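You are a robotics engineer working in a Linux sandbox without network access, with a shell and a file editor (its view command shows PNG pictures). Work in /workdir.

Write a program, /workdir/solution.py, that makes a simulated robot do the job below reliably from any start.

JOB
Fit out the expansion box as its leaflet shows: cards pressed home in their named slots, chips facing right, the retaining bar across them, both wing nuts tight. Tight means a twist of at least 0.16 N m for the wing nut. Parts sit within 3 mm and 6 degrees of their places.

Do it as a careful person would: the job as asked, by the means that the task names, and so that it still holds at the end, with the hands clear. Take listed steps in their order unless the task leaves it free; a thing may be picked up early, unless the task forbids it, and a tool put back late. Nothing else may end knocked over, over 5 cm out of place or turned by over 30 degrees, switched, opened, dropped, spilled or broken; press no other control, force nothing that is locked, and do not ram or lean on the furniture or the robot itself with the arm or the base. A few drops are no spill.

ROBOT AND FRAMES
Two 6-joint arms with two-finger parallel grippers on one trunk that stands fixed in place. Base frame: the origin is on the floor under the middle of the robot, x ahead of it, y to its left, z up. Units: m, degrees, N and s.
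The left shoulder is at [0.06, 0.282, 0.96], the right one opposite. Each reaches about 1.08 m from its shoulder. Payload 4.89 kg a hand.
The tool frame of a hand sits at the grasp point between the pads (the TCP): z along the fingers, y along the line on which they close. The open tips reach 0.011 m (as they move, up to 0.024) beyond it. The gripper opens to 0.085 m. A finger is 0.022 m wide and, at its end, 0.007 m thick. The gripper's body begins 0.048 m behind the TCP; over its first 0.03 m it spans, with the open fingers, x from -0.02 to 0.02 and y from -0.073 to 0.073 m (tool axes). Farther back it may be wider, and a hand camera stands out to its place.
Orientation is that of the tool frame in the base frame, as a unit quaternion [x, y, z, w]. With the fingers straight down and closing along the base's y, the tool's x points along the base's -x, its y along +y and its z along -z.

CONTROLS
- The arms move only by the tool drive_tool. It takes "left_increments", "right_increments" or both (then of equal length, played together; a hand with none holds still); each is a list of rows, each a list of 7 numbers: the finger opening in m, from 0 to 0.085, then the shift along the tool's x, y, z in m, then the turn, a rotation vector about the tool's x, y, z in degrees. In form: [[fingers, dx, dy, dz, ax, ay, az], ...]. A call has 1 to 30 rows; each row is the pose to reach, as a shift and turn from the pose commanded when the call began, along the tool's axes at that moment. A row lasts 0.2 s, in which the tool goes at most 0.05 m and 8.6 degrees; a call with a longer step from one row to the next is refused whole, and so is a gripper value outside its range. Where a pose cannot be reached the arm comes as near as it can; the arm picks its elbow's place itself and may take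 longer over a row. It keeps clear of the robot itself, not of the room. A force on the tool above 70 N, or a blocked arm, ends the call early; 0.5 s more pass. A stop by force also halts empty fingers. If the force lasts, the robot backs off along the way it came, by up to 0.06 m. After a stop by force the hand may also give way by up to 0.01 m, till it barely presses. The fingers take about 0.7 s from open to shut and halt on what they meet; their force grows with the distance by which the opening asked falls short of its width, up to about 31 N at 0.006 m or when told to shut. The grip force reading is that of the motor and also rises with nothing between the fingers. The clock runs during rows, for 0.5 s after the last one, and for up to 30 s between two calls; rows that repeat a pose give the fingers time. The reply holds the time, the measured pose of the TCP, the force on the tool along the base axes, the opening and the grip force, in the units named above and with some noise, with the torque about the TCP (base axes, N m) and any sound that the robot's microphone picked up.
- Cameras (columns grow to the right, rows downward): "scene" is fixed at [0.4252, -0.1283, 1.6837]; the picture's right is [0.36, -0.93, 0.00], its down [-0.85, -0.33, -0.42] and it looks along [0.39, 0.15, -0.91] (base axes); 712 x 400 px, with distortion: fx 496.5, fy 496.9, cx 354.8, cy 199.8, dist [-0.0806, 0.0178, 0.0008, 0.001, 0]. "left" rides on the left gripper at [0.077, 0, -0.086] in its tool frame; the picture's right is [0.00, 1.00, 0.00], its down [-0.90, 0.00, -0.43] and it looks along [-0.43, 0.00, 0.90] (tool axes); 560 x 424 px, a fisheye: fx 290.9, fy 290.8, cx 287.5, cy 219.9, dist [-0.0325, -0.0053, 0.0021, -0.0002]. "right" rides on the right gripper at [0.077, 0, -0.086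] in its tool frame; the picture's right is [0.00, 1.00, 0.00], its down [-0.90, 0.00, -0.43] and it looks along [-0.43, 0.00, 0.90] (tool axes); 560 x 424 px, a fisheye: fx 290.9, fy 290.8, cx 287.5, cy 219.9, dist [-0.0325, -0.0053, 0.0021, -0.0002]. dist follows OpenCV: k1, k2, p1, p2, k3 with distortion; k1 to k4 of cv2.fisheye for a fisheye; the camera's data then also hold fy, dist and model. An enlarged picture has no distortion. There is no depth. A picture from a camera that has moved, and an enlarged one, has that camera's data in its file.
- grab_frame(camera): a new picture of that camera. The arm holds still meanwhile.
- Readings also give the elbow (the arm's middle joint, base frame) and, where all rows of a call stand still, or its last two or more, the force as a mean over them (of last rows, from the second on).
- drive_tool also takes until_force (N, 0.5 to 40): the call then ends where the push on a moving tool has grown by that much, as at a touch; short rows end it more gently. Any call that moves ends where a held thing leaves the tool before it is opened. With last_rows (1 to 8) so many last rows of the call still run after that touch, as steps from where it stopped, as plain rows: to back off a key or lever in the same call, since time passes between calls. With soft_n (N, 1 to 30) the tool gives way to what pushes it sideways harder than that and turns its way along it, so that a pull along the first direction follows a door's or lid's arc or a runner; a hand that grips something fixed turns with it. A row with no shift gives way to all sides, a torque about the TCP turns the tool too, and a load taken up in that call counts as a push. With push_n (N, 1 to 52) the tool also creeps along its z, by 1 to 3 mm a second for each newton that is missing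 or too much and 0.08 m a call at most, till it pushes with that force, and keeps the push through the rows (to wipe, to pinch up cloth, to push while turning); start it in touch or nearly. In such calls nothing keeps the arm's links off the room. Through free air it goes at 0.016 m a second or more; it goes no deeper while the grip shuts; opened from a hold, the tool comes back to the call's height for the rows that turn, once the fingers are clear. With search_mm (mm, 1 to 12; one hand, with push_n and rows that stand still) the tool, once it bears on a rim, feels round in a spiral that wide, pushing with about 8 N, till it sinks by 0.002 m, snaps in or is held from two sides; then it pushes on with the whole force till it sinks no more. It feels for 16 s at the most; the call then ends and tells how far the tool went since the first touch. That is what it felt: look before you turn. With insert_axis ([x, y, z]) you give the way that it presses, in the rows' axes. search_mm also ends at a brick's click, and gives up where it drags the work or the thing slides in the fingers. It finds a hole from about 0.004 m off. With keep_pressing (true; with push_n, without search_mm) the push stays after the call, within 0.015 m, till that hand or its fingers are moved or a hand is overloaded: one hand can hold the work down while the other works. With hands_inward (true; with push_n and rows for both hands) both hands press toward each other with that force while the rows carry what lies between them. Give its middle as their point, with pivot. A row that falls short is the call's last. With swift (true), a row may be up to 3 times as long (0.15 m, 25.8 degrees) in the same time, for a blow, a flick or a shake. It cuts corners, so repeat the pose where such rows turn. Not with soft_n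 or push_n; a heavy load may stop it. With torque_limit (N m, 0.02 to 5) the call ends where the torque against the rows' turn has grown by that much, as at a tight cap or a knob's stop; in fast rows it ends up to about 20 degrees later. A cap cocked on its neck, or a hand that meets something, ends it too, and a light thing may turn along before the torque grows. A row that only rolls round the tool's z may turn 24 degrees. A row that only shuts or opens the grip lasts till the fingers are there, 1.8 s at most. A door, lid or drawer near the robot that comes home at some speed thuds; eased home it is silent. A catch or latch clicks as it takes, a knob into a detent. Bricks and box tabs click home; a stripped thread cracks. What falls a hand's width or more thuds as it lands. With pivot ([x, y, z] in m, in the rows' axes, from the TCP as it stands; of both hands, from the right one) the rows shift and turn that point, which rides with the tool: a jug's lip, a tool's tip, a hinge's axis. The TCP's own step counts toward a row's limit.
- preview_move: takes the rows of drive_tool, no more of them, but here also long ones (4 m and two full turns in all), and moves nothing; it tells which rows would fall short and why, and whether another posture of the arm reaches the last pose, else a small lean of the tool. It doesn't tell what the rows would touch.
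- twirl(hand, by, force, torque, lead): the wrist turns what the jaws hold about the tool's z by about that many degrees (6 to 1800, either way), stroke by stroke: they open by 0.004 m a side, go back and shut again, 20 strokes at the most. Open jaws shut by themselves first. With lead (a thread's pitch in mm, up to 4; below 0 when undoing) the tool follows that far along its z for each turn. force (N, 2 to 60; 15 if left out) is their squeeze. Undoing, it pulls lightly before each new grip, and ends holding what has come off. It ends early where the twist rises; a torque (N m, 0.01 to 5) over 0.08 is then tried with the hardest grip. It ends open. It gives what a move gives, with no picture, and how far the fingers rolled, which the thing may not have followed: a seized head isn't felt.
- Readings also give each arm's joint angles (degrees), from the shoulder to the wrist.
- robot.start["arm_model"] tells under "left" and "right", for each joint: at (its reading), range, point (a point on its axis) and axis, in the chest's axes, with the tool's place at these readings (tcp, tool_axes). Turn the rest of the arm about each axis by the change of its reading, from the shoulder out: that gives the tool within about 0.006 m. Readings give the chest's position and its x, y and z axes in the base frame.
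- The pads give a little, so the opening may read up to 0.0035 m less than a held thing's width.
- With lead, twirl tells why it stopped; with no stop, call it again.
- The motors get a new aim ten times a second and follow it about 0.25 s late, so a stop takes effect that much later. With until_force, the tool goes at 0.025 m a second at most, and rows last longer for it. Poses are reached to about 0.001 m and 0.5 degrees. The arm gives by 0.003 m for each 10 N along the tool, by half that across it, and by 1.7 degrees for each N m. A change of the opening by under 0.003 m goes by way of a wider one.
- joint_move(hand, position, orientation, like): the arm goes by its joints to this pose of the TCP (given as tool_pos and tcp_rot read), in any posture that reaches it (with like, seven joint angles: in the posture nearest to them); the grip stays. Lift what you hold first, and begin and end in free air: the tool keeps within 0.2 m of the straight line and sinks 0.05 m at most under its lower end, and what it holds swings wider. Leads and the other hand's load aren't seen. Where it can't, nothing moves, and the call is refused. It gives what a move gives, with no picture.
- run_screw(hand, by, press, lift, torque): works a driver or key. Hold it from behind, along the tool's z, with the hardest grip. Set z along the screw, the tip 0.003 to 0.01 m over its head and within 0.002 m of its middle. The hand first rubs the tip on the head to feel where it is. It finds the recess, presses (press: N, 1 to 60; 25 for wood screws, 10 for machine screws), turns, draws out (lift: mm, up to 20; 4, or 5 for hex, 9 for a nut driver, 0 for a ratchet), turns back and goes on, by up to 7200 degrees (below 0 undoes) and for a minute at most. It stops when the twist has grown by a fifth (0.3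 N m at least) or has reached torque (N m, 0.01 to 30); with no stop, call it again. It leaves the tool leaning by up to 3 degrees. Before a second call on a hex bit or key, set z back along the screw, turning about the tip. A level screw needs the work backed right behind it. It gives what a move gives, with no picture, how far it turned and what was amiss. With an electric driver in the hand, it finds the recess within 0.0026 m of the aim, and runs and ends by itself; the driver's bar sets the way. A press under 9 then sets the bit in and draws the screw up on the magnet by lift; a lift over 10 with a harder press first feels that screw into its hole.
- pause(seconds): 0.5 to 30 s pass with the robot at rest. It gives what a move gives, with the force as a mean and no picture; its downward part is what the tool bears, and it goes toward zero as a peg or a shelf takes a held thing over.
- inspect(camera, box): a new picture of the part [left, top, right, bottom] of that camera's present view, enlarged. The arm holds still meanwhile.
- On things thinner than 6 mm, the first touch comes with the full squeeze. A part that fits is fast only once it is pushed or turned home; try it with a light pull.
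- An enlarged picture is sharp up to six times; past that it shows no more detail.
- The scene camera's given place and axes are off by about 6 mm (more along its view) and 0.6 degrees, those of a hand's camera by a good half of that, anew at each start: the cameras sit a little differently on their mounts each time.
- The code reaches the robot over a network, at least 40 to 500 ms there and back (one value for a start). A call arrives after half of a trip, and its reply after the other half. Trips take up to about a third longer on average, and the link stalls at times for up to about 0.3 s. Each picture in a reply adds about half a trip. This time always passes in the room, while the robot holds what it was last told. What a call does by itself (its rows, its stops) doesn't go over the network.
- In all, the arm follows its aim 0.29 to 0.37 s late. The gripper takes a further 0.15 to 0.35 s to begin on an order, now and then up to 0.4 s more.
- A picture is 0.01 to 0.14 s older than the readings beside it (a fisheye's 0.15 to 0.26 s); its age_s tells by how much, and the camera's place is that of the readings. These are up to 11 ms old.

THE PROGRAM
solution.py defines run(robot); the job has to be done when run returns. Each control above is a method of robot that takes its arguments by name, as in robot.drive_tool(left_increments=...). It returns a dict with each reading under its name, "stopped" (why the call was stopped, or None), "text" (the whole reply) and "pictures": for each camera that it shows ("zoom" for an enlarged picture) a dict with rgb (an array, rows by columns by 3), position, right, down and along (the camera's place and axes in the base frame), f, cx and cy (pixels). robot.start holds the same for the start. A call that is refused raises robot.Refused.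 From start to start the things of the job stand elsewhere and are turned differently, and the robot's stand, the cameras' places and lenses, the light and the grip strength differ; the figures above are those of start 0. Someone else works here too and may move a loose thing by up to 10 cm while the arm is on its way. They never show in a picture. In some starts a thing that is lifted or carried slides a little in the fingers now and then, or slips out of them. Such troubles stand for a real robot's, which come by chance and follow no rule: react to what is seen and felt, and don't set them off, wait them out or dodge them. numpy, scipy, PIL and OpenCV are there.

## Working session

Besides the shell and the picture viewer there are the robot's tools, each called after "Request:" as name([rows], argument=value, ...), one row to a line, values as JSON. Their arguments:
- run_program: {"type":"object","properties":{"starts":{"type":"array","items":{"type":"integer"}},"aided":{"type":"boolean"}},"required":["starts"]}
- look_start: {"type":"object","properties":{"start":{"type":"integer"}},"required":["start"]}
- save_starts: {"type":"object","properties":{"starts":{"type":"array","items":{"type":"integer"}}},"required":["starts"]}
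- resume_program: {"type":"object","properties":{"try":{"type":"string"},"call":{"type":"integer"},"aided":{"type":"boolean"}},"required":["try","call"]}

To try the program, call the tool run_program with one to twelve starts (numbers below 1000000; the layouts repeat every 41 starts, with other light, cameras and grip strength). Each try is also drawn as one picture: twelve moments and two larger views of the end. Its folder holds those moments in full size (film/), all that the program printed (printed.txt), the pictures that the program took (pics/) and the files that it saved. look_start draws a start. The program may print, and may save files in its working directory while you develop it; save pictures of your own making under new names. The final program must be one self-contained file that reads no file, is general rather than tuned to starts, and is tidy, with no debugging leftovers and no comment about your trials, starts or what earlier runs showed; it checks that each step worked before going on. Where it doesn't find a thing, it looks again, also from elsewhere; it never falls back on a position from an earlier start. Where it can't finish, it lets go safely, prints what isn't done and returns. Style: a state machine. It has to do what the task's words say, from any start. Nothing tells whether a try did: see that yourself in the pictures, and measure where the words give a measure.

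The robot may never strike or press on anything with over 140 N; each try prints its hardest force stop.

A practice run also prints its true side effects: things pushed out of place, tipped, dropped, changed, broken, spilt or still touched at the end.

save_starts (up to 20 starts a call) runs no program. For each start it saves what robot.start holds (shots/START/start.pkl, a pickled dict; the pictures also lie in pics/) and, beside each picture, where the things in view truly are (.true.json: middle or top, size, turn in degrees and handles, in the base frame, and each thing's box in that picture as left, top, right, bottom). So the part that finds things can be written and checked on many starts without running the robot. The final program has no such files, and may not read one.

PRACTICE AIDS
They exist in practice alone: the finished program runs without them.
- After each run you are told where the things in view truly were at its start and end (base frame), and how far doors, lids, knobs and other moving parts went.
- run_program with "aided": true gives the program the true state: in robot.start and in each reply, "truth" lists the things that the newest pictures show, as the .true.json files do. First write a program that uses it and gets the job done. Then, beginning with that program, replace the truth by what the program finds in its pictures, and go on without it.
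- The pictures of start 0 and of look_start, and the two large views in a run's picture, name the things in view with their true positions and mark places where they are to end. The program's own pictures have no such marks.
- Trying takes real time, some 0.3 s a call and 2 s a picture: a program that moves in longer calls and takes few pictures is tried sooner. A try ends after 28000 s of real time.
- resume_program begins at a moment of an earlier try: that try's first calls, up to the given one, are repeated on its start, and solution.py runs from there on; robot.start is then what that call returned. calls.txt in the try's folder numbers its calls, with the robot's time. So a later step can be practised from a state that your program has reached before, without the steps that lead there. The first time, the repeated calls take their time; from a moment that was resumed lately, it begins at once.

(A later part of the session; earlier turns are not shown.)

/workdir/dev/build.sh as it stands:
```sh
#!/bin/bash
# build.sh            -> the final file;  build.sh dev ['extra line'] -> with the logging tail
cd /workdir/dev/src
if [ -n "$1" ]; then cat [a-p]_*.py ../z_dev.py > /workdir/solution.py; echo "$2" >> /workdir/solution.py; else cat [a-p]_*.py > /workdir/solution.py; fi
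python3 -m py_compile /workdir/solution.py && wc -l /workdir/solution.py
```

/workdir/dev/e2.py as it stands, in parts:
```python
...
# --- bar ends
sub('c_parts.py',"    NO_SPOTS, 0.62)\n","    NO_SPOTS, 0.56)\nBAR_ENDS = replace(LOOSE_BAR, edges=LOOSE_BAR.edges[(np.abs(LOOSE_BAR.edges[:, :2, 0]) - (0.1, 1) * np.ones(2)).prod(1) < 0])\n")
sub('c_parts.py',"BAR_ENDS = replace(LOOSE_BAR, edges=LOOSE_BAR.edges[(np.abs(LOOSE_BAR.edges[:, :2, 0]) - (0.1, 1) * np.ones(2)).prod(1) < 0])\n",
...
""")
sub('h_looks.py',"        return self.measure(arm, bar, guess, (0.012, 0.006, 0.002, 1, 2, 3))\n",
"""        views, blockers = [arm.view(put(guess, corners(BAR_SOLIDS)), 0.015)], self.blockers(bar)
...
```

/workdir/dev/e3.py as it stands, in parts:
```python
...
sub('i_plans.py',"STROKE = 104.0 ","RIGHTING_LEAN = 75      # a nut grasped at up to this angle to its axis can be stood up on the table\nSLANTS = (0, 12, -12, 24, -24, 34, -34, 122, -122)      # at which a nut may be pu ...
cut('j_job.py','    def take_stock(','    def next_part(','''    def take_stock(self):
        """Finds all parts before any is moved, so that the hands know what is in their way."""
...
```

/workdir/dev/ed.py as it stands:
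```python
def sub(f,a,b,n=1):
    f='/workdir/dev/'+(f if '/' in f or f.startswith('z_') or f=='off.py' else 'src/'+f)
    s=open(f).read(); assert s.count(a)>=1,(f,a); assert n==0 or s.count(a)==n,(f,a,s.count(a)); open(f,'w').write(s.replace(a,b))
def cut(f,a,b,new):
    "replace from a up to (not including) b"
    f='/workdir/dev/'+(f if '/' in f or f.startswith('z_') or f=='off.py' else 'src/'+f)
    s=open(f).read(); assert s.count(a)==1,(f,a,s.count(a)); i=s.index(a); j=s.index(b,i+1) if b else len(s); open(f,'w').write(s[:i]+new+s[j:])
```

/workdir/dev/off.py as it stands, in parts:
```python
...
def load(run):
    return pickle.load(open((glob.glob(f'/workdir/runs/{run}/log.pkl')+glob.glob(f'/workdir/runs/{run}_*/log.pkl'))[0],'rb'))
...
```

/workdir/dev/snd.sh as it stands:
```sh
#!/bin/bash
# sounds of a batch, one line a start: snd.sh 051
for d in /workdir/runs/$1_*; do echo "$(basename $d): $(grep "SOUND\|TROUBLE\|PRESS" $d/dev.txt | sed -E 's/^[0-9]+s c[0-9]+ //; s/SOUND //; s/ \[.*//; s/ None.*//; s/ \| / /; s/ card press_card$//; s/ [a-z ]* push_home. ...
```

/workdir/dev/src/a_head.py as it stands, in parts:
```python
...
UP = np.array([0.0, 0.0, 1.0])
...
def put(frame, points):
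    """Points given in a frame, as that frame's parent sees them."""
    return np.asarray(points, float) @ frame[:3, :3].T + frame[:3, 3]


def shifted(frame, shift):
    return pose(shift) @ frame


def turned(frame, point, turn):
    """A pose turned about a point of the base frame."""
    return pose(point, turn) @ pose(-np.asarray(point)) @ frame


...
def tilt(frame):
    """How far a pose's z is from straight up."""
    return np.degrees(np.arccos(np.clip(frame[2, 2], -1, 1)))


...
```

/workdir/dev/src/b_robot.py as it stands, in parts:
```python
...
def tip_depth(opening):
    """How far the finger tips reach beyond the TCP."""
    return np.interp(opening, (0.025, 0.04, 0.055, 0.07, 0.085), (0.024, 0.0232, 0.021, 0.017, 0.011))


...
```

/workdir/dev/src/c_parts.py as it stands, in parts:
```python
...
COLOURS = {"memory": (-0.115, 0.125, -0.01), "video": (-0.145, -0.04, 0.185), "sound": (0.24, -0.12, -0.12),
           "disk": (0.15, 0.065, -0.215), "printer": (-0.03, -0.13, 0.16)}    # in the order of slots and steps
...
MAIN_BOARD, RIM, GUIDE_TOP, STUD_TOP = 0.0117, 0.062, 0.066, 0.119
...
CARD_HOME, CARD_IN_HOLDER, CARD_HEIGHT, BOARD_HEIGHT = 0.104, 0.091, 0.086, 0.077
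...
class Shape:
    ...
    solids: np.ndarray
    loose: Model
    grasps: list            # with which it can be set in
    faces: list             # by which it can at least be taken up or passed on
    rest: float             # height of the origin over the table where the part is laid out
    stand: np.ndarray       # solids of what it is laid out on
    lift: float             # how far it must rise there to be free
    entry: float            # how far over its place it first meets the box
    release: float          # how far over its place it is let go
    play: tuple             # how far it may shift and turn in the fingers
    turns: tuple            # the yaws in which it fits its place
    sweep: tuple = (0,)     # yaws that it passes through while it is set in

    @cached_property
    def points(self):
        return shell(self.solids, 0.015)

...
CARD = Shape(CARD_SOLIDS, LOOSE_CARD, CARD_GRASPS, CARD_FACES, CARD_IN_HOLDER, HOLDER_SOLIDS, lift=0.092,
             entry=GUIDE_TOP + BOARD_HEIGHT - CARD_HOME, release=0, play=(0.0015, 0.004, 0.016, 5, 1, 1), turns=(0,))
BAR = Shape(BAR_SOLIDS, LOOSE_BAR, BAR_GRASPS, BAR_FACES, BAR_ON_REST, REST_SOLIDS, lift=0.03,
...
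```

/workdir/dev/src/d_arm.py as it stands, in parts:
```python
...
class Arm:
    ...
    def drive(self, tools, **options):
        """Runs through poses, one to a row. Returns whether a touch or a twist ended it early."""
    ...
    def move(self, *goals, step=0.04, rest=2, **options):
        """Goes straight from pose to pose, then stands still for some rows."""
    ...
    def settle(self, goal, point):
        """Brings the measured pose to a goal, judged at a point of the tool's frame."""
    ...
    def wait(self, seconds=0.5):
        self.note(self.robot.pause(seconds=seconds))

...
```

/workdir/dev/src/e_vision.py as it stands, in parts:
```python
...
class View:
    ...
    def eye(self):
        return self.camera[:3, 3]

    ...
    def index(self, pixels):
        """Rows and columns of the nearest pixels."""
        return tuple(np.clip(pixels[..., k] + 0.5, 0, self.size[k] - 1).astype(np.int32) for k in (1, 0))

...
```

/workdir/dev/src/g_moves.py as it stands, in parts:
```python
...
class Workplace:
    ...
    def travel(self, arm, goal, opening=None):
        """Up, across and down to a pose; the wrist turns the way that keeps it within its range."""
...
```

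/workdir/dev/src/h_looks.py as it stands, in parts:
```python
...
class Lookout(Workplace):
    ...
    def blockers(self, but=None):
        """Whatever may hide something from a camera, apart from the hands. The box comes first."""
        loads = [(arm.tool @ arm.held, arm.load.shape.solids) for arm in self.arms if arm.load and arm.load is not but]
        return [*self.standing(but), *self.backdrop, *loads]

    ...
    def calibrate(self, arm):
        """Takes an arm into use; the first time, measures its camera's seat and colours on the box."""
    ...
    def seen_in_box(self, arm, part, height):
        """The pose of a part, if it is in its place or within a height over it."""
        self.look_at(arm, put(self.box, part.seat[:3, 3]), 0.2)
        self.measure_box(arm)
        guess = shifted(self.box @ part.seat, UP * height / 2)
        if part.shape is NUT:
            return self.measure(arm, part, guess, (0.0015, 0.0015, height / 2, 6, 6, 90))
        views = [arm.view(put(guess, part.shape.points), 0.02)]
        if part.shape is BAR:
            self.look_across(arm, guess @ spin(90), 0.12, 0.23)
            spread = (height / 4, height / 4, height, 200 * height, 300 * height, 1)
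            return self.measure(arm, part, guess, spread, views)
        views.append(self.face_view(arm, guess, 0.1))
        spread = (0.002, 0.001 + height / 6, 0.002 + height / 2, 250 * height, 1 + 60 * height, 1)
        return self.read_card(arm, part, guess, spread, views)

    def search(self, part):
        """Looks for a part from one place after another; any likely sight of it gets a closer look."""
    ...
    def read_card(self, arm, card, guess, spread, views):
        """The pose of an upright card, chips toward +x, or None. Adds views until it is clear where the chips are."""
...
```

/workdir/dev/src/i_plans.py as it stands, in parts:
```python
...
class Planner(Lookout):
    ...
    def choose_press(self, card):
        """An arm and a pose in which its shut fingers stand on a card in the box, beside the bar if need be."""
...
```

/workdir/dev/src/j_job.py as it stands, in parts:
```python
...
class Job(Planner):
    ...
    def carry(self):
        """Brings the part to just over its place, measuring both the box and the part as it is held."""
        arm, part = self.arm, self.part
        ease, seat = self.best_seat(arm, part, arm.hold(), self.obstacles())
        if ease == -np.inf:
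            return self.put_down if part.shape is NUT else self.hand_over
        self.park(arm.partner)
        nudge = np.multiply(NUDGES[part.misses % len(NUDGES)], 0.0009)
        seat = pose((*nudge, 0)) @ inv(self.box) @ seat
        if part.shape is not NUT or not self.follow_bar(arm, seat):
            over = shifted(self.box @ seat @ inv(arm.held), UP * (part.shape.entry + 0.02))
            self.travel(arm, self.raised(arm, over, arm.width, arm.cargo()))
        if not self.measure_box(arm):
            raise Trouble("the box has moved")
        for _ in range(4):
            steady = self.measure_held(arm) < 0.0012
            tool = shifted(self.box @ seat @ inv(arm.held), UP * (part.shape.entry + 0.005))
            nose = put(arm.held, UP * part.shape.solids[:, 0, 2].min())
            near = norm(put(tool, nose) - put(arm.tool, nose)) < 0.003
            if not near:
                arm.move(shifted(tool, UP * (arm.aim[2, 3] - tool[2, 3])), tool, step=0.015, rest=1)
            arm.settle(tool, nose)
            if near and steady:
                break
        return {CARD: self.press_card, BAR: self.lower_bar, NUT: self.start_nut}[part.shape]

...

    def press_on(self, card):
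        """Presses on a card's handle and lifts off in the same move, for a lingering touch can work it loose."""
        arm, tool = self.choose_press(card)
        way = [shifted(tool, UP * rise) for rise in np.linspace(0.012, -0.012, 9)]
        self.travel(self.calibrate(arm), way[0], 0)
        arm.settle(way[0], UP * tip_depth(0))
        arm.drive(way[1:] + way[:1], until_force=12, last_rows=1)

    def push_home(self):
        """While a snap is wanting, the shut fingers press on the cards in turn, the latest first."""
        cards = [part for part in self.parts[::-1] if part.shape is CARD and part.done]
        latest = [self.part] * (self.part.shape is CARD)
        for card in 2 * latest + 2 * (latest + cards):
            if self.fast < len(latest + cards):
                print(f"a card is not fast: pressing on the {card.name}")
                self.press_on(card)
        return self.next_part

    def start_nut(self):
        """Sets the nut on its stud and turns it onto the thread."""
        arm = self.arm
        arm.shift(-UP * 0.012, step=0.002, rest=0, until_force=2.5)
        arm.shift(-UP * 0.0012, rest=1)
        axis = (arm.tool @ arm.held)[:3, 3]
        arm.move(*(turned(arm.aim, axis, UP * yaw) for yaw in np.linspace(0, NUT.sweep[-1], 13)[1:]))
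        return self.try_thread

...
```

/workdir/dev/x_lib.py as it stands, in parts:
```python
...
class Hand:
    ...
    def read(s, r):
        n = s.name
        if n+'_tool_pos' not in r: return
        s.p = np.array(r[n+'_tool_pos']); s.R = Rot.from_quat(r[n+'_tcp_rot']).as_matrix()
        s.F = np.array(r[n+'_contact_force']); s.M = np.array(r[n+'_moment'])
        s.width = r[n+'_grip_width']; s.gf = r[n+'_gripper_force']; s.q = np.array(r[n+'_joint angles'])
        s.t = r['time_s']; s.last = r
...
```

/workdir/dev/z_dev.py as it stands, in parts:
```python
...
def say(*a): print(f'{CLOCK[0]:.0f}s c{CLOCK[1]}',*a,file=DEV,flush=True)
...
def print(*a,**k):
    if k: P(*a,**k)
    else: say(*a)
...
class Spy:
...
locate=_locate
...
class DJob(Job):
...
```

```bash
cd /workdir/dev; cat > x_resnap.py <<'E'
CAP=2500; SKIP=['left wing nut','right wing nut','retaining bar','sound card','disk card']
LAST=[None]
_tk=Spy.take
def _take(s,rep):
    _tk(s,rep); LAST[0]=rep
Spy.take=_take
def _ph(self):
    p=self.part; k=self.parts.index(p)
    base=getattr(self,'base',0); arm,tool=self.choose_press(p); at=lambda z: shifted(tool,UP*z)
    self.travel(self.calibrate(arm),at(.012),0); arm.settle(at(.012),UP*.024)
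    def cur():
        way=[at(z) for z in np.linspace(.012,-.012,9)]; arm.drive(way[1:]+way[:1],until_force=12,last_rows=1)
    def pos(d,n): arm.drive([at(z) for z in np.linspace(.008,-d,5)]+[at(-d)]*n+[at(.03)])
    def F(): arm.drive([at(z) for z in np.arange(.008,-.012,-.003)]+[at(.003)],until_force=12,last_rows=1)
    ways=dict(cur=cur,A=lambda:pos(.004,2),F=F,B=lambda:pos(.006,4))
    def unsnap():
        for n in range(4):
            if self.fast==base: break
            arm.drive([at(z) for z in np.r_[np.linspace(.008,-.003,4),np.linspace(-.0015,.003,24)]]+[at(.012)]*2)
    for n in range(3):
        for name,way in ways.items():
            unsnap(); arm.move(at(.012),rest=1); arm.wait(); b=self.fast-base; t0=CLOCK[0]
            way(); r=LAST[0]; m=self.fast-base; t1=CLOCK[0]; z=(arm.tool-tool)[2,3]*1000; arm.move(at(.02),rest=1)
            say('WAY',k,name,b,m,self.fast-base,f'{t1-t0:.1f}s z{z:.1f}',str(r['stopped'])[:150] if n==0 else bool(r['stopped']))
    self.base=self.fast
    return self.next_part
_ph.__name__='push_home'; DJob.push_home=_ph
E
python3 - <<'E'
import sys; sys.path.insert(0,'.')
from ed import *
sub('h_looks.py','''        return self.read_card(arm, part, guess, spread, views)

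    def search''','''        if height > part.shape.entry:      # a card that fell in may be wedged with one end down
            guess = max((guess @ turned(np.eye(4), CARD.middle, (cant, 0, 0)) for cant in (0, -30, 30)),
                        key=lambda place: locate(views, part.model, place, spread, self.blockers(part))[1])
        return self.read_card(arm, part, guess, spread, views)

    def search''')
E
cat ed.py; ./build.sh dev "$(cat x_resnap.py)"
```

```text
def sub(f,a,b,n=1):
    f='/workdir/dev/'+(f if '/' in f or f.startswith('z_') or f=='off.py' else 'src/'+f)
    s=open(f).read(); assert s.count(a)>=1,(f,a); assert n==0 or s.count(a)==n,(f,a,s.count(a)); open(f,'w').write(s.replace(a,b))
def cut(f,a,b,new):
    "replace from a up to (not including) b"
    f='/workdir/dev/'+(f if '/' in f or f.startswith('z_') or f=='off.py' else 'src/'+f)
    s=open(f).read(); assert s.count(a)==1,(f,a,s.count(a)); i=s.index(a); j=s.index(b,i+1) if b else len(s); open(f,'w').write(s[:i]+new+s[j:])
2589 /workdir/solution.py
```

Request:
run_program(starts=[236,232], aided=true)

```text
start 236: the program ran to its end; ended at 1822 s after 559 calls; force stops 0; side effects: none; picture: runs/056_start236/film.png
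truly, at the start (base frame, m): expansion box middle [0.799, 0.144, 0.8], turned 88.0 degrees; retaining bar middle [0.863, 0.352, 0.759], turned -14.0 degrees; memory card middle [0.859, -0.23, 0.788], turned -69.0 degrees; video card middle [0.82, -0.127, 0.788], turned 111.0 degrees; sound card middle [0.872, -0.263, 0.788], turned -69.0 degrees; disk card middle [0.833, -0.163, 0.788], turned -69.0 degrees; printer card middle [0.845, -0.194, 0.788], turned 111.0 degrees; wing nut middle [0.824, 0.424, 0.748], turned 14.0 degrees; wing nut middle [0.864, 0.461, 0.748], turned 5.0 degrees; microswitch middle [0.633, -0.54, 0.745], turned 70.0 degrees
truly, at the end (base frame, m): expansion box middle [0.799, 0.145, 0.8], turned 88.0 degrees; retaining bar middle [0.863, 0.352, 0.759], turned -14.0 degrees; memory card middle [0.787, 0.073, 0.801], turned 88.0 degrees; video card middle [0.789, 0.109, 0.801], turned 88.0 degrees; sound card middle [0.872, -0.263, 0.788], turned -69.0 degrees; disk card middle [0.833, -0.163, 0.788], turned -69.0 degrees; printer card middle [0.794, 0.217, 0.801], turned 88.0 degrees; wing nut middle [0.824, 0.424, 0.748], turned 14.0 degrees; wing nut middle [0.864, 0.461, 0.748], turned 5.0 degrees; microswitch middle [0.633, -0.54, 0.745], turned 70.0 degrees; folded club t-shirt middle [0.582, 0.738, 0.771], turned -89.0 degrees; microswitch middle [0.624, -0.609, 0.745], turned -165.0 degrees; folded club t-shirt middle [0.585, 0.742, 0.75], turned -91.0 degrees
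0 troubles; left: [] fast 3 [1822.2, 559] 63 views 872s real

start 232: the program ran to its end; ended at 987 s after 457 calls; force stops 0; side effects: none; picture: runs/056_start232/film.png
truly, at the start (base frame, m): expansion box middle [0.878, -0.003, 0.8], turned -93.0 degrees; retaining bar middle [0.893, 0.25, 0.759], turned -12.0 degrees; memory card middle [0.785, -0.312, 0.788], turned -106.0 degrees; video card middle [0.816, -0.206, 0.788], turned 74.0 degrees; sound card middle [0.775, -0.347, 0.788], turned -106.0 degrees; disk card middle [0.805, -0.243, 0.788], turned -106.0 degrees; printer card middle [0.796, -0.275, 0.788], turned 74.0 degrees; wing nut middle [0.947, 0.406, 0.748], turned -21.0 degrees; wing nut middle [0.769, 0.349, 0.748], turned -85.0 degrees; card holder middle [0.795, -0.276, 0.752], turned -106.0 degrees; bar rest middle [0.893, 0.25, 0.747], turned -102.0 degrees; microswitch middle [0.633, -0.639, 0.745], turned 70.0 degrees; stick shaft middle [0.799, -0.705, 0.788], turned -90.0 degrees; gate plate middle [0.759, -0.705, 0.761], turned -90.0 degrees; microswitch middle [0.685, -0.701, 0.745], turned 10.0 degrees; parts rest middle [0.777, -0.705, 0.749], turned -90.0 degrees
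truly, at the end (base frame, m): expansion box middle [0.877, -0.003, 0.8], turned -93.0 degrees; retaining bar middle [0.893, 0.25, 0.759], turned -12.0 degrees; memory card middle [0.89, 0.069, 0.801], turned -93.0 degrees; video card middle [0.888, 0.033, 0.801], turned -93.0 degrees; sound card middle [0.775, -0.347, 0.788], turned -106.0 degrees; disk card middle [0.805, -0.243, 0.788], turned -106.0 degrees; printer card middle [0.882, -0.075, 0.801], turned -93.0 degrees; wing nut middle [0.947, 0.406, 0.748], turned -21.0 degrees; wing nut middle [0.769, 0.349, 0.748], turned -85.0 degrees; folded club t-shirt middle [0.582, 0.638, 0.771], turned -89.0 degrees; folded club t-shirt middle [0.585, 0.642, 0.75], turned -91.0 degrees
0 troubles; left: [] fast 2 [986.6, 457] 63 views 572s real
```

```bash
cd /workdir/runs; for s in 236 232; do grep -h "WAY\|PRESS" 056_start$s/dev.txt | sed -E 's/^[0-9]+s c[0-9]+ //' | cut -c1-170; done
```

```text
PRESS memory 0/0
WAY 0 cur 1 1 1 3.5s z24.2 None
WAY 0 A 1 1 1 2.7s z42.6 None
WAY 0 F 1 1 1 3.1s z15.3 None
WAY 0 B 1 1 1 3.2s z42.7 None
WAY 0 cur 1 1 1 3.8s z23.9 False
WAY 0 A 1 1 1 2.7s z41.9 False
WAY 0 F 1 1 1 3.1s z14.5 False
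WAY 0 B 1 1 1 3.2s z42.3 False
WAY 0 cur 1 1 1 3.7s z23.6 False
WAY 0 A 1 1 1 2.8s z42.2 False
WAY 0 F 1 1 1 3.1s z15.4 False
WAY 0 B 1 1 1 3.2s z41.9 False
PRESS video 0/-0
WAY 1 cur 0 1 1 3.5s z23.8 None
WAY 1 A 1 1 1 2.8s z42.1 None
WAY 1 F 1 1 1 3.1s z14.9 None
WAY 1 B 1 1 1 3.2s z42.7 None
WAY 1 cur 1 1 1 3.7s z23.1 False
WAY 1 A 1 1 1 2.8s z41.6 False
WAY 1 F 1 1 1 3.1s z14.9 False
WAY 1 B 1 1 1 3.2s z41.9 False
WAY 1 cur 1 1 1 3.7s z24.2 False
WAY 1 A 1 1 1 2.8s z42.0 False
WAY 1 F 1 1 1 3.2s z14.8 False
WAY 1 B 1 1 1 3.2s z42.4 False
PRESS printer 0/-0
WAY 4 cur 1 1 1 3.5s z23.0 None
WAY 4 A 1 1 1 2.7s z41.8 None
WAY 4 F 1 1 1 3.1s z14.5 None
WAY 4 B 1 1 1 3.2s z42.0 None
WAY 4 cur 1 1 1 3.7s z23.5 False
WAY 4 A 1 1 1 2.8s z41.4 False
WAY 4 F 1 1 1 3.2s z14.2 False
WAY 4 B 1 1 1 3.1s z41.6 False
WAY 4 cur 1 1 1 3.8s z23.1 False
WAY 4 A 1 1 1 2.8s z41.6 False
WAY 4 F 1 1 1 3.1s z14.7 False
WAY 4 B 1 1 1 3.2s z41.7 False
PRESS memory 12/11
WAY 0 cur 0 1 1 2.6s z-0.1 stopped in row 9 (left hand): the force on the tool changed by as much as was asked; the commanded pose now lies on the row's line, as far alon
WAY 0 A 0 1 1 2.5s z27.9 None
WAY 0 F 0 0 0 2.4s z-0.3 stopped in row 8 (left hand): the force on the tool changed by as much as was asked; the commanded pose now lies on the row's line, as far along 
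WAY 0 B 0 1 1 2.8s z27.5 None
WAY 0 cur 0 1 1 3.3s z23.7 False
WAY 0 A 1 1 1 2.4s z40.8 False
WAY 0 F 1 1 1 2.7s z14.0 False
WAY 0 B 1 1 1 3.0s z40.6 False
WAY 0 cur 1 1 1 3.4s z24.6 False
WAY 0 A 1 1 1 2.5s z39.2 False
WAY 0 F 1 1 1 2.8s z13.7 False
WAY 0 B 1 1 1 2.9s z40.7 False
PRESS video 18/10
WAY 1 cur 0 1 1 2.4s z-0.3 stopped in row 9 (right hand): the force on the tool changed by as much as was asked; the commanded pose now lies on the row's line, as far alo
WAY 1 A 0 1 1 2.5s z30.7 None
WAY 1 F 0 1 1 2.5s z-0.3 stopped in row 8 (right hand): the force on the tool changed by as much as was asked; the commanded pose now lies on the row's line, as far along
WAY 1 B 0 1 1 2.9s z28.1 None
WAY 1 cur 0 1 1 2.5s z-0.5 True
WAY 1 A 0 0 0 2.4s z27.3 False
WAY 1 F 0 1 1 2.3s z-0.4 True
WAY 1 B 0 0 0 3.1s z30.3 False
WAY 1 cur 0 1 1 2.5s z-0.4 True
WAY 1 A 0 1 1 2.5s z29.3 False
WAY 1 F 0 1 1 2.4s z-0.5 True
WAY 1 B 0 1 1 3.0s z30.2 False
PRESS printer 6/11
WAY 4 cur 0 0 0 3.2s z24.0 None
WAY 4 A 0 0 0 2.5s z42.0 None
WAY 4 F 0 0 0 2.8s z14.2 None
WAY 4 B 0 0 0 3.0s z41.9 None
WAY 4 cur 0 0 0 3.5s z24.1 False
WAY 4 A 0 0 0 2.4s z43.0 False
WAY 4 F 0 0 0 2.8s z14.6 False
WAY 4 B 0 0 0 2.9s z43.5 False
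WAY 4 cur 0 0 0 3.4s z23.2 False
WAY 4 A 0 0 0 2.5s z42.8 False
WAY 4 F 0 0 0 2.8s z14.6 False
WAY 4 B 0 0 0 2.8s z41.3 False
```

```bash
cd /workdir/runs; grep -h "WAY\|PRESS\|SOUND" 056_start232/dev.txt | sed -E 's/^([0-9]+)s c([0-9]+) /\1s c\2 /; s/stopped in row ([0-9]).*/row\1/; s/\| [a-z ]*card //; s/\] \[.*/]/' | cut -c1-90 | awk '{printf "%s ; ", $0} /WAY/{print ""}' | grep -v "^[0-9]*s c[0-9]* WAY . [A-Za-z]* 1 1 1" | head -30
```

```text
226s c138 SOUND snap press_card [-0.2, -0.2, 1.4] ; 238s c148 PRESS memory 12/11 ; 286s c162 SOUND pop  [-0.5, 0.5, 0.5] ; 291s c165 SOUND snap  [0.1, 0.0, 0.4] ; 292s c166 WAY 0 cur 0 1 1 2.6s z-0.1 row9 ; 
299s c167 SOUND pop  [-0.1, 0.1, 1.0] ; 304s c170 SOUND snap  [-0.8, 1.6, -0.4] ; 305s c171 WAY 0 A 0 1 1 2.5s z27.9 None ; 
319s c173 SOUND pop  [0.7, 0.0, -0.5] ; 325s c177 WAY 0 F 0 0 0 2.4s z-0.3 row8 ; 
330s c180 SOUND snap  [0.5, -0.5, -0.3] ; 331s c181 WAY 0 B 0 1 1 2.8s z27.5 None ; 
345s c183 SOUND pop  [-1.2, 0.1, 0.5] ; 350s c186 SOUND snap  [0.3, 0.4, 0.2] ; 352s c187 WAY 0 cur 0 1 1 3.3s z23.7 False ; 
652s c281 SOUND snap press_card [-0.1, 0.1, 1.9] ; 669s c292 PRESS video 18/10 ; 684s c297 SOUND pop  [0.0, -0.1, -0.3] ; 688s c300 SOUND snap  [0.0, 0.0, 1.1] ; 690s c301 WAY 1 cur 0 1 1 2.4s z-0.3 row9 ; 
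696s c302 SOUND pop  [0.1, 0.0, 0.3] ; 701s c305 SOUND snap  [-0.2, 0.3, -0.4] ; 702s c306 WAY 1 A 0 1 1 2.5s z30.7 None ; 
709s c307 SOUND pop  [0.2, 0.0, 0.6] ; 714s c310 SOUND snap  [0.5, -0.6, 1.9] ; 715s c311 WAY 1 F 0 1 1 2.5s z-0.3 row8 ; 
722s c312 SOUND pop  [0.0, -0.4, 0.9] ; 727s c315 SOUND snap  [-0.3, 0.4, -1.0] ; 729s c316 WAY 1 B 0 1 1 2.9s z28.1 None ; 
736s c317 SOUND pop  [0.4, -0.7, -0.3] ; 740s c320 SOUND snap  [-0.2, 0.4, 2.5] ; 742s c321 WAY 1 cur 0 1 1 2.5s z-0.5 True ; 
748s c322 SOUND pop  [0.1, -0.4, -0.1] ; 754s c326 WAY 1 A 0 0 0 2.4s z27.3 False ; 
759s c329 SOUND snap  [-0.9, -0.2, 1.3] ; 760s c330 WAY 1 F 0 1 1 2.3s z-0.4 True ; 
767s c331 SOUND pop  [-0.5, 0.9, -0.2] ; 774s c335 WAY 1 B 0 0 0 3.1s z30.3 False ; 
779s c338 SOUND snap  [-0.4, -0.3, 1.0] ; 780s c339 WAY 1 cur 0 1 1 2.5s z-0.4 True ; 
787s c340 SOUND pop  [0.1, 0.5, -0.9] ; 792s c343 SOUND snap  [-0.2, 0.1, 0.1] ; 793s c344 WAY 1 A 0 1 1 2.5s z29.3 False ; 
800s c345 SOUND pop  [-0.8, 0.1, 0.5] ; 805s c348 SOUND snap  [-0.9, 0.2, 1.4] ; 806s c349 WAY 1 F 0 1 1 2.4s z-0.5 True ; 
813s c350 SOUND pop  [-0.6, 0.0, -0.4] ; 818s c353 SOUND snap  [-1.1, 0.0, 0.0] ; 819s c354 WAY 1 B 0 1 1 3.0s z30.2 False ; 
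881s c392 SOUND snap press_card [0.1, 0.9, 1.2] ; 883s c393 SOUND pop press_card/let_go [-1.4, 5.8, 4.6] ; 893s c402 PRESS printer 6/11 ; 910s c412 WAY 4 cur 0 0 0 3.2s z24.0 None ; 
916s c416 WAY 4 A 0 0 0 2.5s z42.0 None ; 
922s c420 WAY 4 F 0 0 0 2.8s z14.2 None ; 
929s c424 WAY 4 B 0 0 0 3.0s z41.9 None ; 
936s c428 WAY 4 cur 0 0 0 3.5s z24.1 False ; 
942s c432 WAY 4 A 0 0 0 2.4s z43.0 False ; 
949s c436 WAY 4 F 0 0 0 2.8s z14.6 False ; 
956s c440 WAY 4 B 0 0 0 2.9s z43.5 False ; 
963s c444 WAY 4 cur 0 0 0 3.4s z23.2 False ; 
969s c448 WAY 4 A 0 0 0 2.5s z42.8 False ; 
976s c452 WAY 4 F 0 0 0 2.8s z14.6 False ; 
982s c456 WAY 4 B 0 0 0 2.8s z41.3 False ; 
```

```bash
cd /workdir/dev; cat > t48.py <<'E'
from off import *
import re
for run in sorted(glob.glob('/workdir/runs/05[1456]_*')):
    r=os.path.basename(run); L,F=load(r); txt=open(run+'/dev.txt').read(); row=[]
    for name in COLOURS:
        es=[e for e in L if e['part']==name+' card' and 'measure_held' in e['tag'] and e['held'] is not None]
        if not es: continue
        e=es[-1]; t=inv(e['held']); tip=put(t,UP*.024)*1000
        m=re.search(r'SOUND pop \| '+name+r' card press_card/let_go\S* (\[[^]]*\])',txt)
        row.append(f"{name[:3]} {tip[2]:.1f}/{180-tilt(t):.0f}"+(' POP'+m.group(1).replace(' ','') if m else ''))
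    print(r[:3],r[9:],' | '.join(row))
E
python3 t48.py
```

```text
051 222 mem -20.5/5 | vid -32.4/10 | sou -32.6/5 | dis -32.2/10 | pri -23.0/8 POP[-0.2,0.7,-0.1]
051 223 mem -15.3/23 | vid -33.9/0 | sou -33.8/0 | dis -33.1/0 | pri -19.9/0
051 224 mem -22.8/0 | vid -32.9/0 | sou -33.9/0 | dis -33.0/0 | pri -27.8/1 POP[-0.2,3.6,3.8]
051 225 mem -22.3/1 | vid -34.1/0 | sou -30.8/0 | dis -32.6/0 | pri -25.2/0
051 226 mem -22.1/0 | vid -20.7/12 | sou -33.2/0 | dis -34.0/0 | pri -25.0/0
051 227 mem -22.0/1 POP[0.3,0.4,-0.3] | vid -26.8/0 | sou -34.3/0 | dis -33.0/0 | pri -27.3/0
054 222 mem -21.0/5 | vid -32.2/10 | sou -31.4/5 | dis -25.4/9 POP[0.5,-0.6,0.0] | pri -28.0/10
054 227 mem -22.0/0 | vid -32.3/0 | sou -32.8/0 POP[1.4,0.4,-1.0] | dis -33.1/1 | pri -27.8/0
055 228 mem -22.3/15 | vid -32.7/5 | sou -32.8/0 | dis -33.7/1 | pri -21.7/0
055 229 mem -14.7/31 | vid -32.2/25 | sou -31.9/21 | dis -32.5/11 | pri -21.7/5
055 230 mem -40.2/157
055 231 mem -21.8/1 | vid -34.7/0 | sou -34.1/1 | dis -33.7/0 | pri -21.2/0
055 232 mem -19.6/23 POP[0.1,1.1,0.6] | vid -32.5/20 | sou -32.3/20 | dis -33.0/11 | pri -24.0/9
055 233 mem -15.9/4 | vid -32.0/2 | sou -34.4/5 | dis -29.1/5 | pri -27.6/5
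055 234 mem -21.7/11 | vid -21.0/4 | sou -33.2/1 | dis -30.7/0 | pri -28.4/0 POP[-3.1,2.5,3.8]
055 235 mem -26.9/0 | vid -32.5/0 | sou -32.2/15 | dis -33.3/0 | pri -27.6/0
055 236 mem -28.4/5 POP[-0.4,4.4,3.2] | vid -32.1/16 | sou -30.3/14 | dis -28.9/19 | pri -25.8/31
055 237 mem -19.0/17 | vid -32.8/10 | sou -33.3/5 | dis -33.2/0 | pri -22.8/0
055 238 mem -23.0/0 | vid -33.9/0 | sou -32.6/0 | dis -33.9/15 | pri -21.3/0
055 239 mem -21.7/0 | vid -23.7/1 | sou -33.5/0 | dis -33.2/0 | pri -22.5/0
056 232 mem -26.6/30 | vid -31.9/20 | pri -28.8/10 POP[-1.4,5.8,4.6]
056 236 mem -28.1/4 | vid -32.7/16 | pri -19.9/30
```

```bash
cd /workdir/dev; python3 - <<'E'
import sys; sys.path.insert(0,'.')
from ed import *
cut('j_job.py','    def press_on(self, card):','    def start_nut','''    def press_on(self, card):
        """Presses slowly on a card's handle and lifts off at once, for a lingering touch can work it loose."""
        arm, tool = self.choose_press(card)
        over = shifted(tool, UP * 0.025)
        self.travel(self.calibrate(arm), over, 0)
        arm.settle(over, UP * tip_depth(0))
        arm.drive([shifted(tool, UP * rise) for rise in np.linspace(0.004, -0.004, 24)] + [over] * 2)

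    def push_home(self):
        """While a snap is wanting, the shut fingers press on the cards in turn, the latest first."""
        cards = [part for part in self.parts[::-1] if part.shape is CARD and part.done]
        latest = [self.part] * (self.part.shape is CARD)
        for card in 4 * latest + 2 * (latest + cards):
            if self.fast < len(latest + cards):
                print(f"a card is not fast: pressing on the {card.name}")
                self.press_on(card)
        return self.next_part

''')
sub('c_parts.py','release: float          # how far over its place it is let go','release: float          # how far over its place it is let go; below 0 if the hand presses on')
sub('c_parts.py','''             entry=GUIDE_TOP + BOARD_HEIGHT - CARD_HOME, release=0, play=(0.0015, 0.004, 0.016, 5, 1, 1), turns=(0,))''','''             entry=GUIDE_TOP + BOARD_HEIGHT - CARD_HOME, release=-0.003, play=(0.0015, 0.004, 0.016, 5, 1, 1),
             turns=(0,))''')
E
cat > x_resnap.py <<'E'
CAP=900; SKIP=['left wing nut','right wing nut','retaining bar','sound card','disk card','printer card']
def _ph(self):
    p=self.part; k=self.parts.index(p)
    base=getattr(self,'base',0); arm,tool=self.choose_press(p); at=lambda z: shifted(tool,UP*z)
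    self.travel(self.calibrate(arm),at(.025),0); arm.settle(at(.025),UP*.024); out=[]
    for n in range(8):
        if self.fast>base and n%4<3: arm.drive([at(z) for z in np.r_[.004,np.linspace(-.0015,.003,20)]]+[at(.025)])
        b=self.fast-base
        arm.drive([at(z) for z in np.linspace(0.004, -0.004, 24)] + [at(.025)] * 2); out.append(f'{b}{self.fast-base}')
    say('WAY',k,*out)
    self.base=self.fast
    return self.next_part
_ph.__name__='push_home'; DJob.push_home=_ph
E
./build.sh dev "$(cat x_resnap.py)"
```

```text
2576 /workdir/solution.py
```

Request:
run_program(starts=[222,232], aided=true)

```text
start 222: the program ran to its end; ended at 521 s after 225 calls; force stops 0; side effects: none; picture: runs/057_start222/film.png
truly, at the start (base frame, m): expansion box middle [0.494, -0.524, 0.8], turned -127.0 degrees; retaining bar middle [0.649, -0.353, 0.759], turned -42.0 degrees; memory card middle [0.251, -0.693, 0.788], turned -125.0 degrees; video card middle [0.315, -0.603, 0.788], turned 55.0 degrees; sound card middle [0.23, -0.722, 0.788], turned -125.0 degrees; disk card middle [0.292, -0.634, 0.788], turned -125.0 degrees; printer card middle [0.273, -0.662, 0.788], turned 55.0 degrees; wing nut middle [0.742, -0.206, 0.748], turned -49.0 degrees; wing nut middle [0.779, -0.3, 0.748], turned -116.0 degrees; folded club t-shirt middle [0.721, 0.11, 0.771], turned -134.0 degrees; card holder middle [0.272, -0.663, 0.752], turned -125.0 degrees; stick shaft middle [-0.075, -0.993, 0.788], turned -135.0 degrees; folded club t-shirt middle [0.726, 0.111, 0.75], turned -136.0 degrees; bar rest middle [0.649, -0.353, 0.747], turned -132.0 degrees; gate plate middle [-0.103, -0.964, 0.761], turned -135.0 degrees; parts rest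 middle [-0.091, -0.977, 0.749], turned -135.0 degrees
truly, at the end (base frame, m): expansion box middle [0.494, -0.524, 0.8], turned -127.0 degrees; retaining bar middle [0.649, -0.353, 0.759], turned -42.0 degrees; memory card middle [0.544, -0.472, 0.801], turned -127.0 degrees; video card middle [0.522, -0.5, 0.801], turned -127.0 degrees; sound card middle [0.23, -0.722, 0.788], turned -125.0 degrees; disk card middle [0.292, -0.634, 0.788], turned -125.0 degrees; printer card middle [0.273, -0.662, 0.788], turned 55.0 degrees; wing nut middle [0.742, -0.206, 0.748], turned -49.0 degrees; wing nut middle [0.779, -0.3, 0.748], turned -116.0 degrees; card holder middle [0.272, -0.663, 0.752], turned -125.0 degrees
0 troubles; left: [] fast 2 [520.5, 225] 48 views 354s real

start 232: the program ran to its end; ended at 497 s after 231 calls; force stops 0; side effects: none; picture: runs/057_start232/film.png
truly, at the start (base frame, m): expansion box middle [0.878, -0.003, 0.8], turned -93.0 degrees; retaining bar middle [0.893, 0.25, 0.759], turned -12.0 degrees; memory card middle [0.785, -0.312, 0.788], turned -106.0 degrees; video card middle [0.816, -0.206, 0.788], turned 74.0 degrees; sound card middle [0.775, -0.347, 0.788], turned -106.0 degrees; disk card middle [0.805, -0.243, 0.788], turned -106.0 degrees; printer card middle [0.796, -0.275, 0.788], turned 74.0 degrees; wing nut middle [0.947, 0.406, 0.748], turned -21.0 degrees; wing nut middle [0.769, 0.349, 0.748], turned -85.0 degrees; card holder middle [0.795, -0.276, 0.752], turned -106.0 degrees; bar rest middle [0.893, 0.25, 0.747], turned -102.0 degrees; microswitch middle [0.633, -0.639, 0.745], turned 70.0 degrees; stick shaft middle [0.799, -0.705, 0.788], turned -90.0 degrees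; gate plate middle [0.759, -0.705, 0.761], turned -90.0 degrees; microswitch middle [0.685, -0.701, 0.745], turned 10.0 degrees; parts rest middle [0.777, -0.705, 0.749], turned -90.0 degrees
truly, at the end (base frame, m): expansion box middle [0.877, -0.003, 0.8], turned -93.0 degrees; retaining bar middle [0.893, 0.25, 0.759], turned -12.0 degrees; memory card middle [0.889, 0.069, 0.801], turned -93.0 degrees; video card middle [0.887, 0.033, 0.801], turned -93.0 degrees; sound card middle [0.775, -0.347, 0.788], turned -106.0 degrees; disk card middle [0.805, -0.243, 0.788], turned -106.0 degrees; printer card middle [0.796, -0.275, 0.788], turned 74.0 degrees; wing nut middle [0.947, 0.406, 0.748], turned -21.0 degrees; wing nut middle [0.769, 0.349, 0.748], turned -85.0 degrees; folded club t-shirt middle [0.582, 0.638, 0.771], turned -89.0 degrees; folded club t-shirt middle [0.585, 0.642, 0.75], turned -91.0 degrees
0 troubles; left: [] fast 1 [496.5, 231] 54 views 349s real
```

```bash
cd /workdir/dev; ./build.sh; grep -h "WAY" ../runs/057_*/dev.txt; ./snd.sh 057 | sed 's/ [a-z]* card //g'
```

```text
2416 /workdir/solution.py
331s c150 WAY 0 01 11 01 11 01 01 01 11
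516s c224 WAY 1 01 01 01 11 11 01 11 11
329s c165 WAY 0 01 01 01 11 01 01 01 11
491s c230 WAY 1 11 11 11 11 11 11 11 10
057_start222: snap memory;PRESS memory 0/-0;pop;snap;pop;snap;pop;snap;pop;snap;pop;snap;snap video;PRESS video 0/-0;pop;snap;pop;snap;pop;snap;pop;snap;
057_start232: snap memory;PRESS memory 12/11;pop;snap;pop;snap;pop;snap;pop;snap;pop;snap;pop;snap;snap video;PRESS video 18/10;pop;
```

```bash
cd /workdir; cp -r dev/src dev/old/src_058; awk 'length>120' solution.py | wc -l; python3 - <<'E'
import ast,re,collections
s=open('/workdir/solution.py').read(); t=ast.parse(s)
names=[n.name for n in ast.walk(t) if isinstance(n,(ast.FunctionDef,ast.ClassDef))]
for n in t.body:
    if isinstance(n,ast.Assign):
        names+= [x.id for tt in n.targets for x in ast.walk(tt) if isinstance(x,ast.Name)]
    if isinstance(n,(ast.Import,ast.ImportFrom)): names+=[(a.asname or a.name) for a in n.names]
c=collections.Counter(re.findall(r'\w+',s))
print('unused:',[n for n in names if c[n]<2])
print(re.findall(r'truth|open\(|pickle|debug|trial|start \d',s))
E
tail -12 solution.py
```

```text
0
unused: []
['trial', 'trial']
    def finish(self):
        for arm in self.arms:
            self.park(arm)


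def run(robot):
    job = Job(robot)
    job.run()
    left = [part.name for part in job.parts if not part.done]
    if job.fast < sum(part.done for part in job.parts if part.shape is CARD):
        left.append("pressing every card home")
    print("not done: " + ", ".join(left) if left else "the expansion box is fitted out")
```

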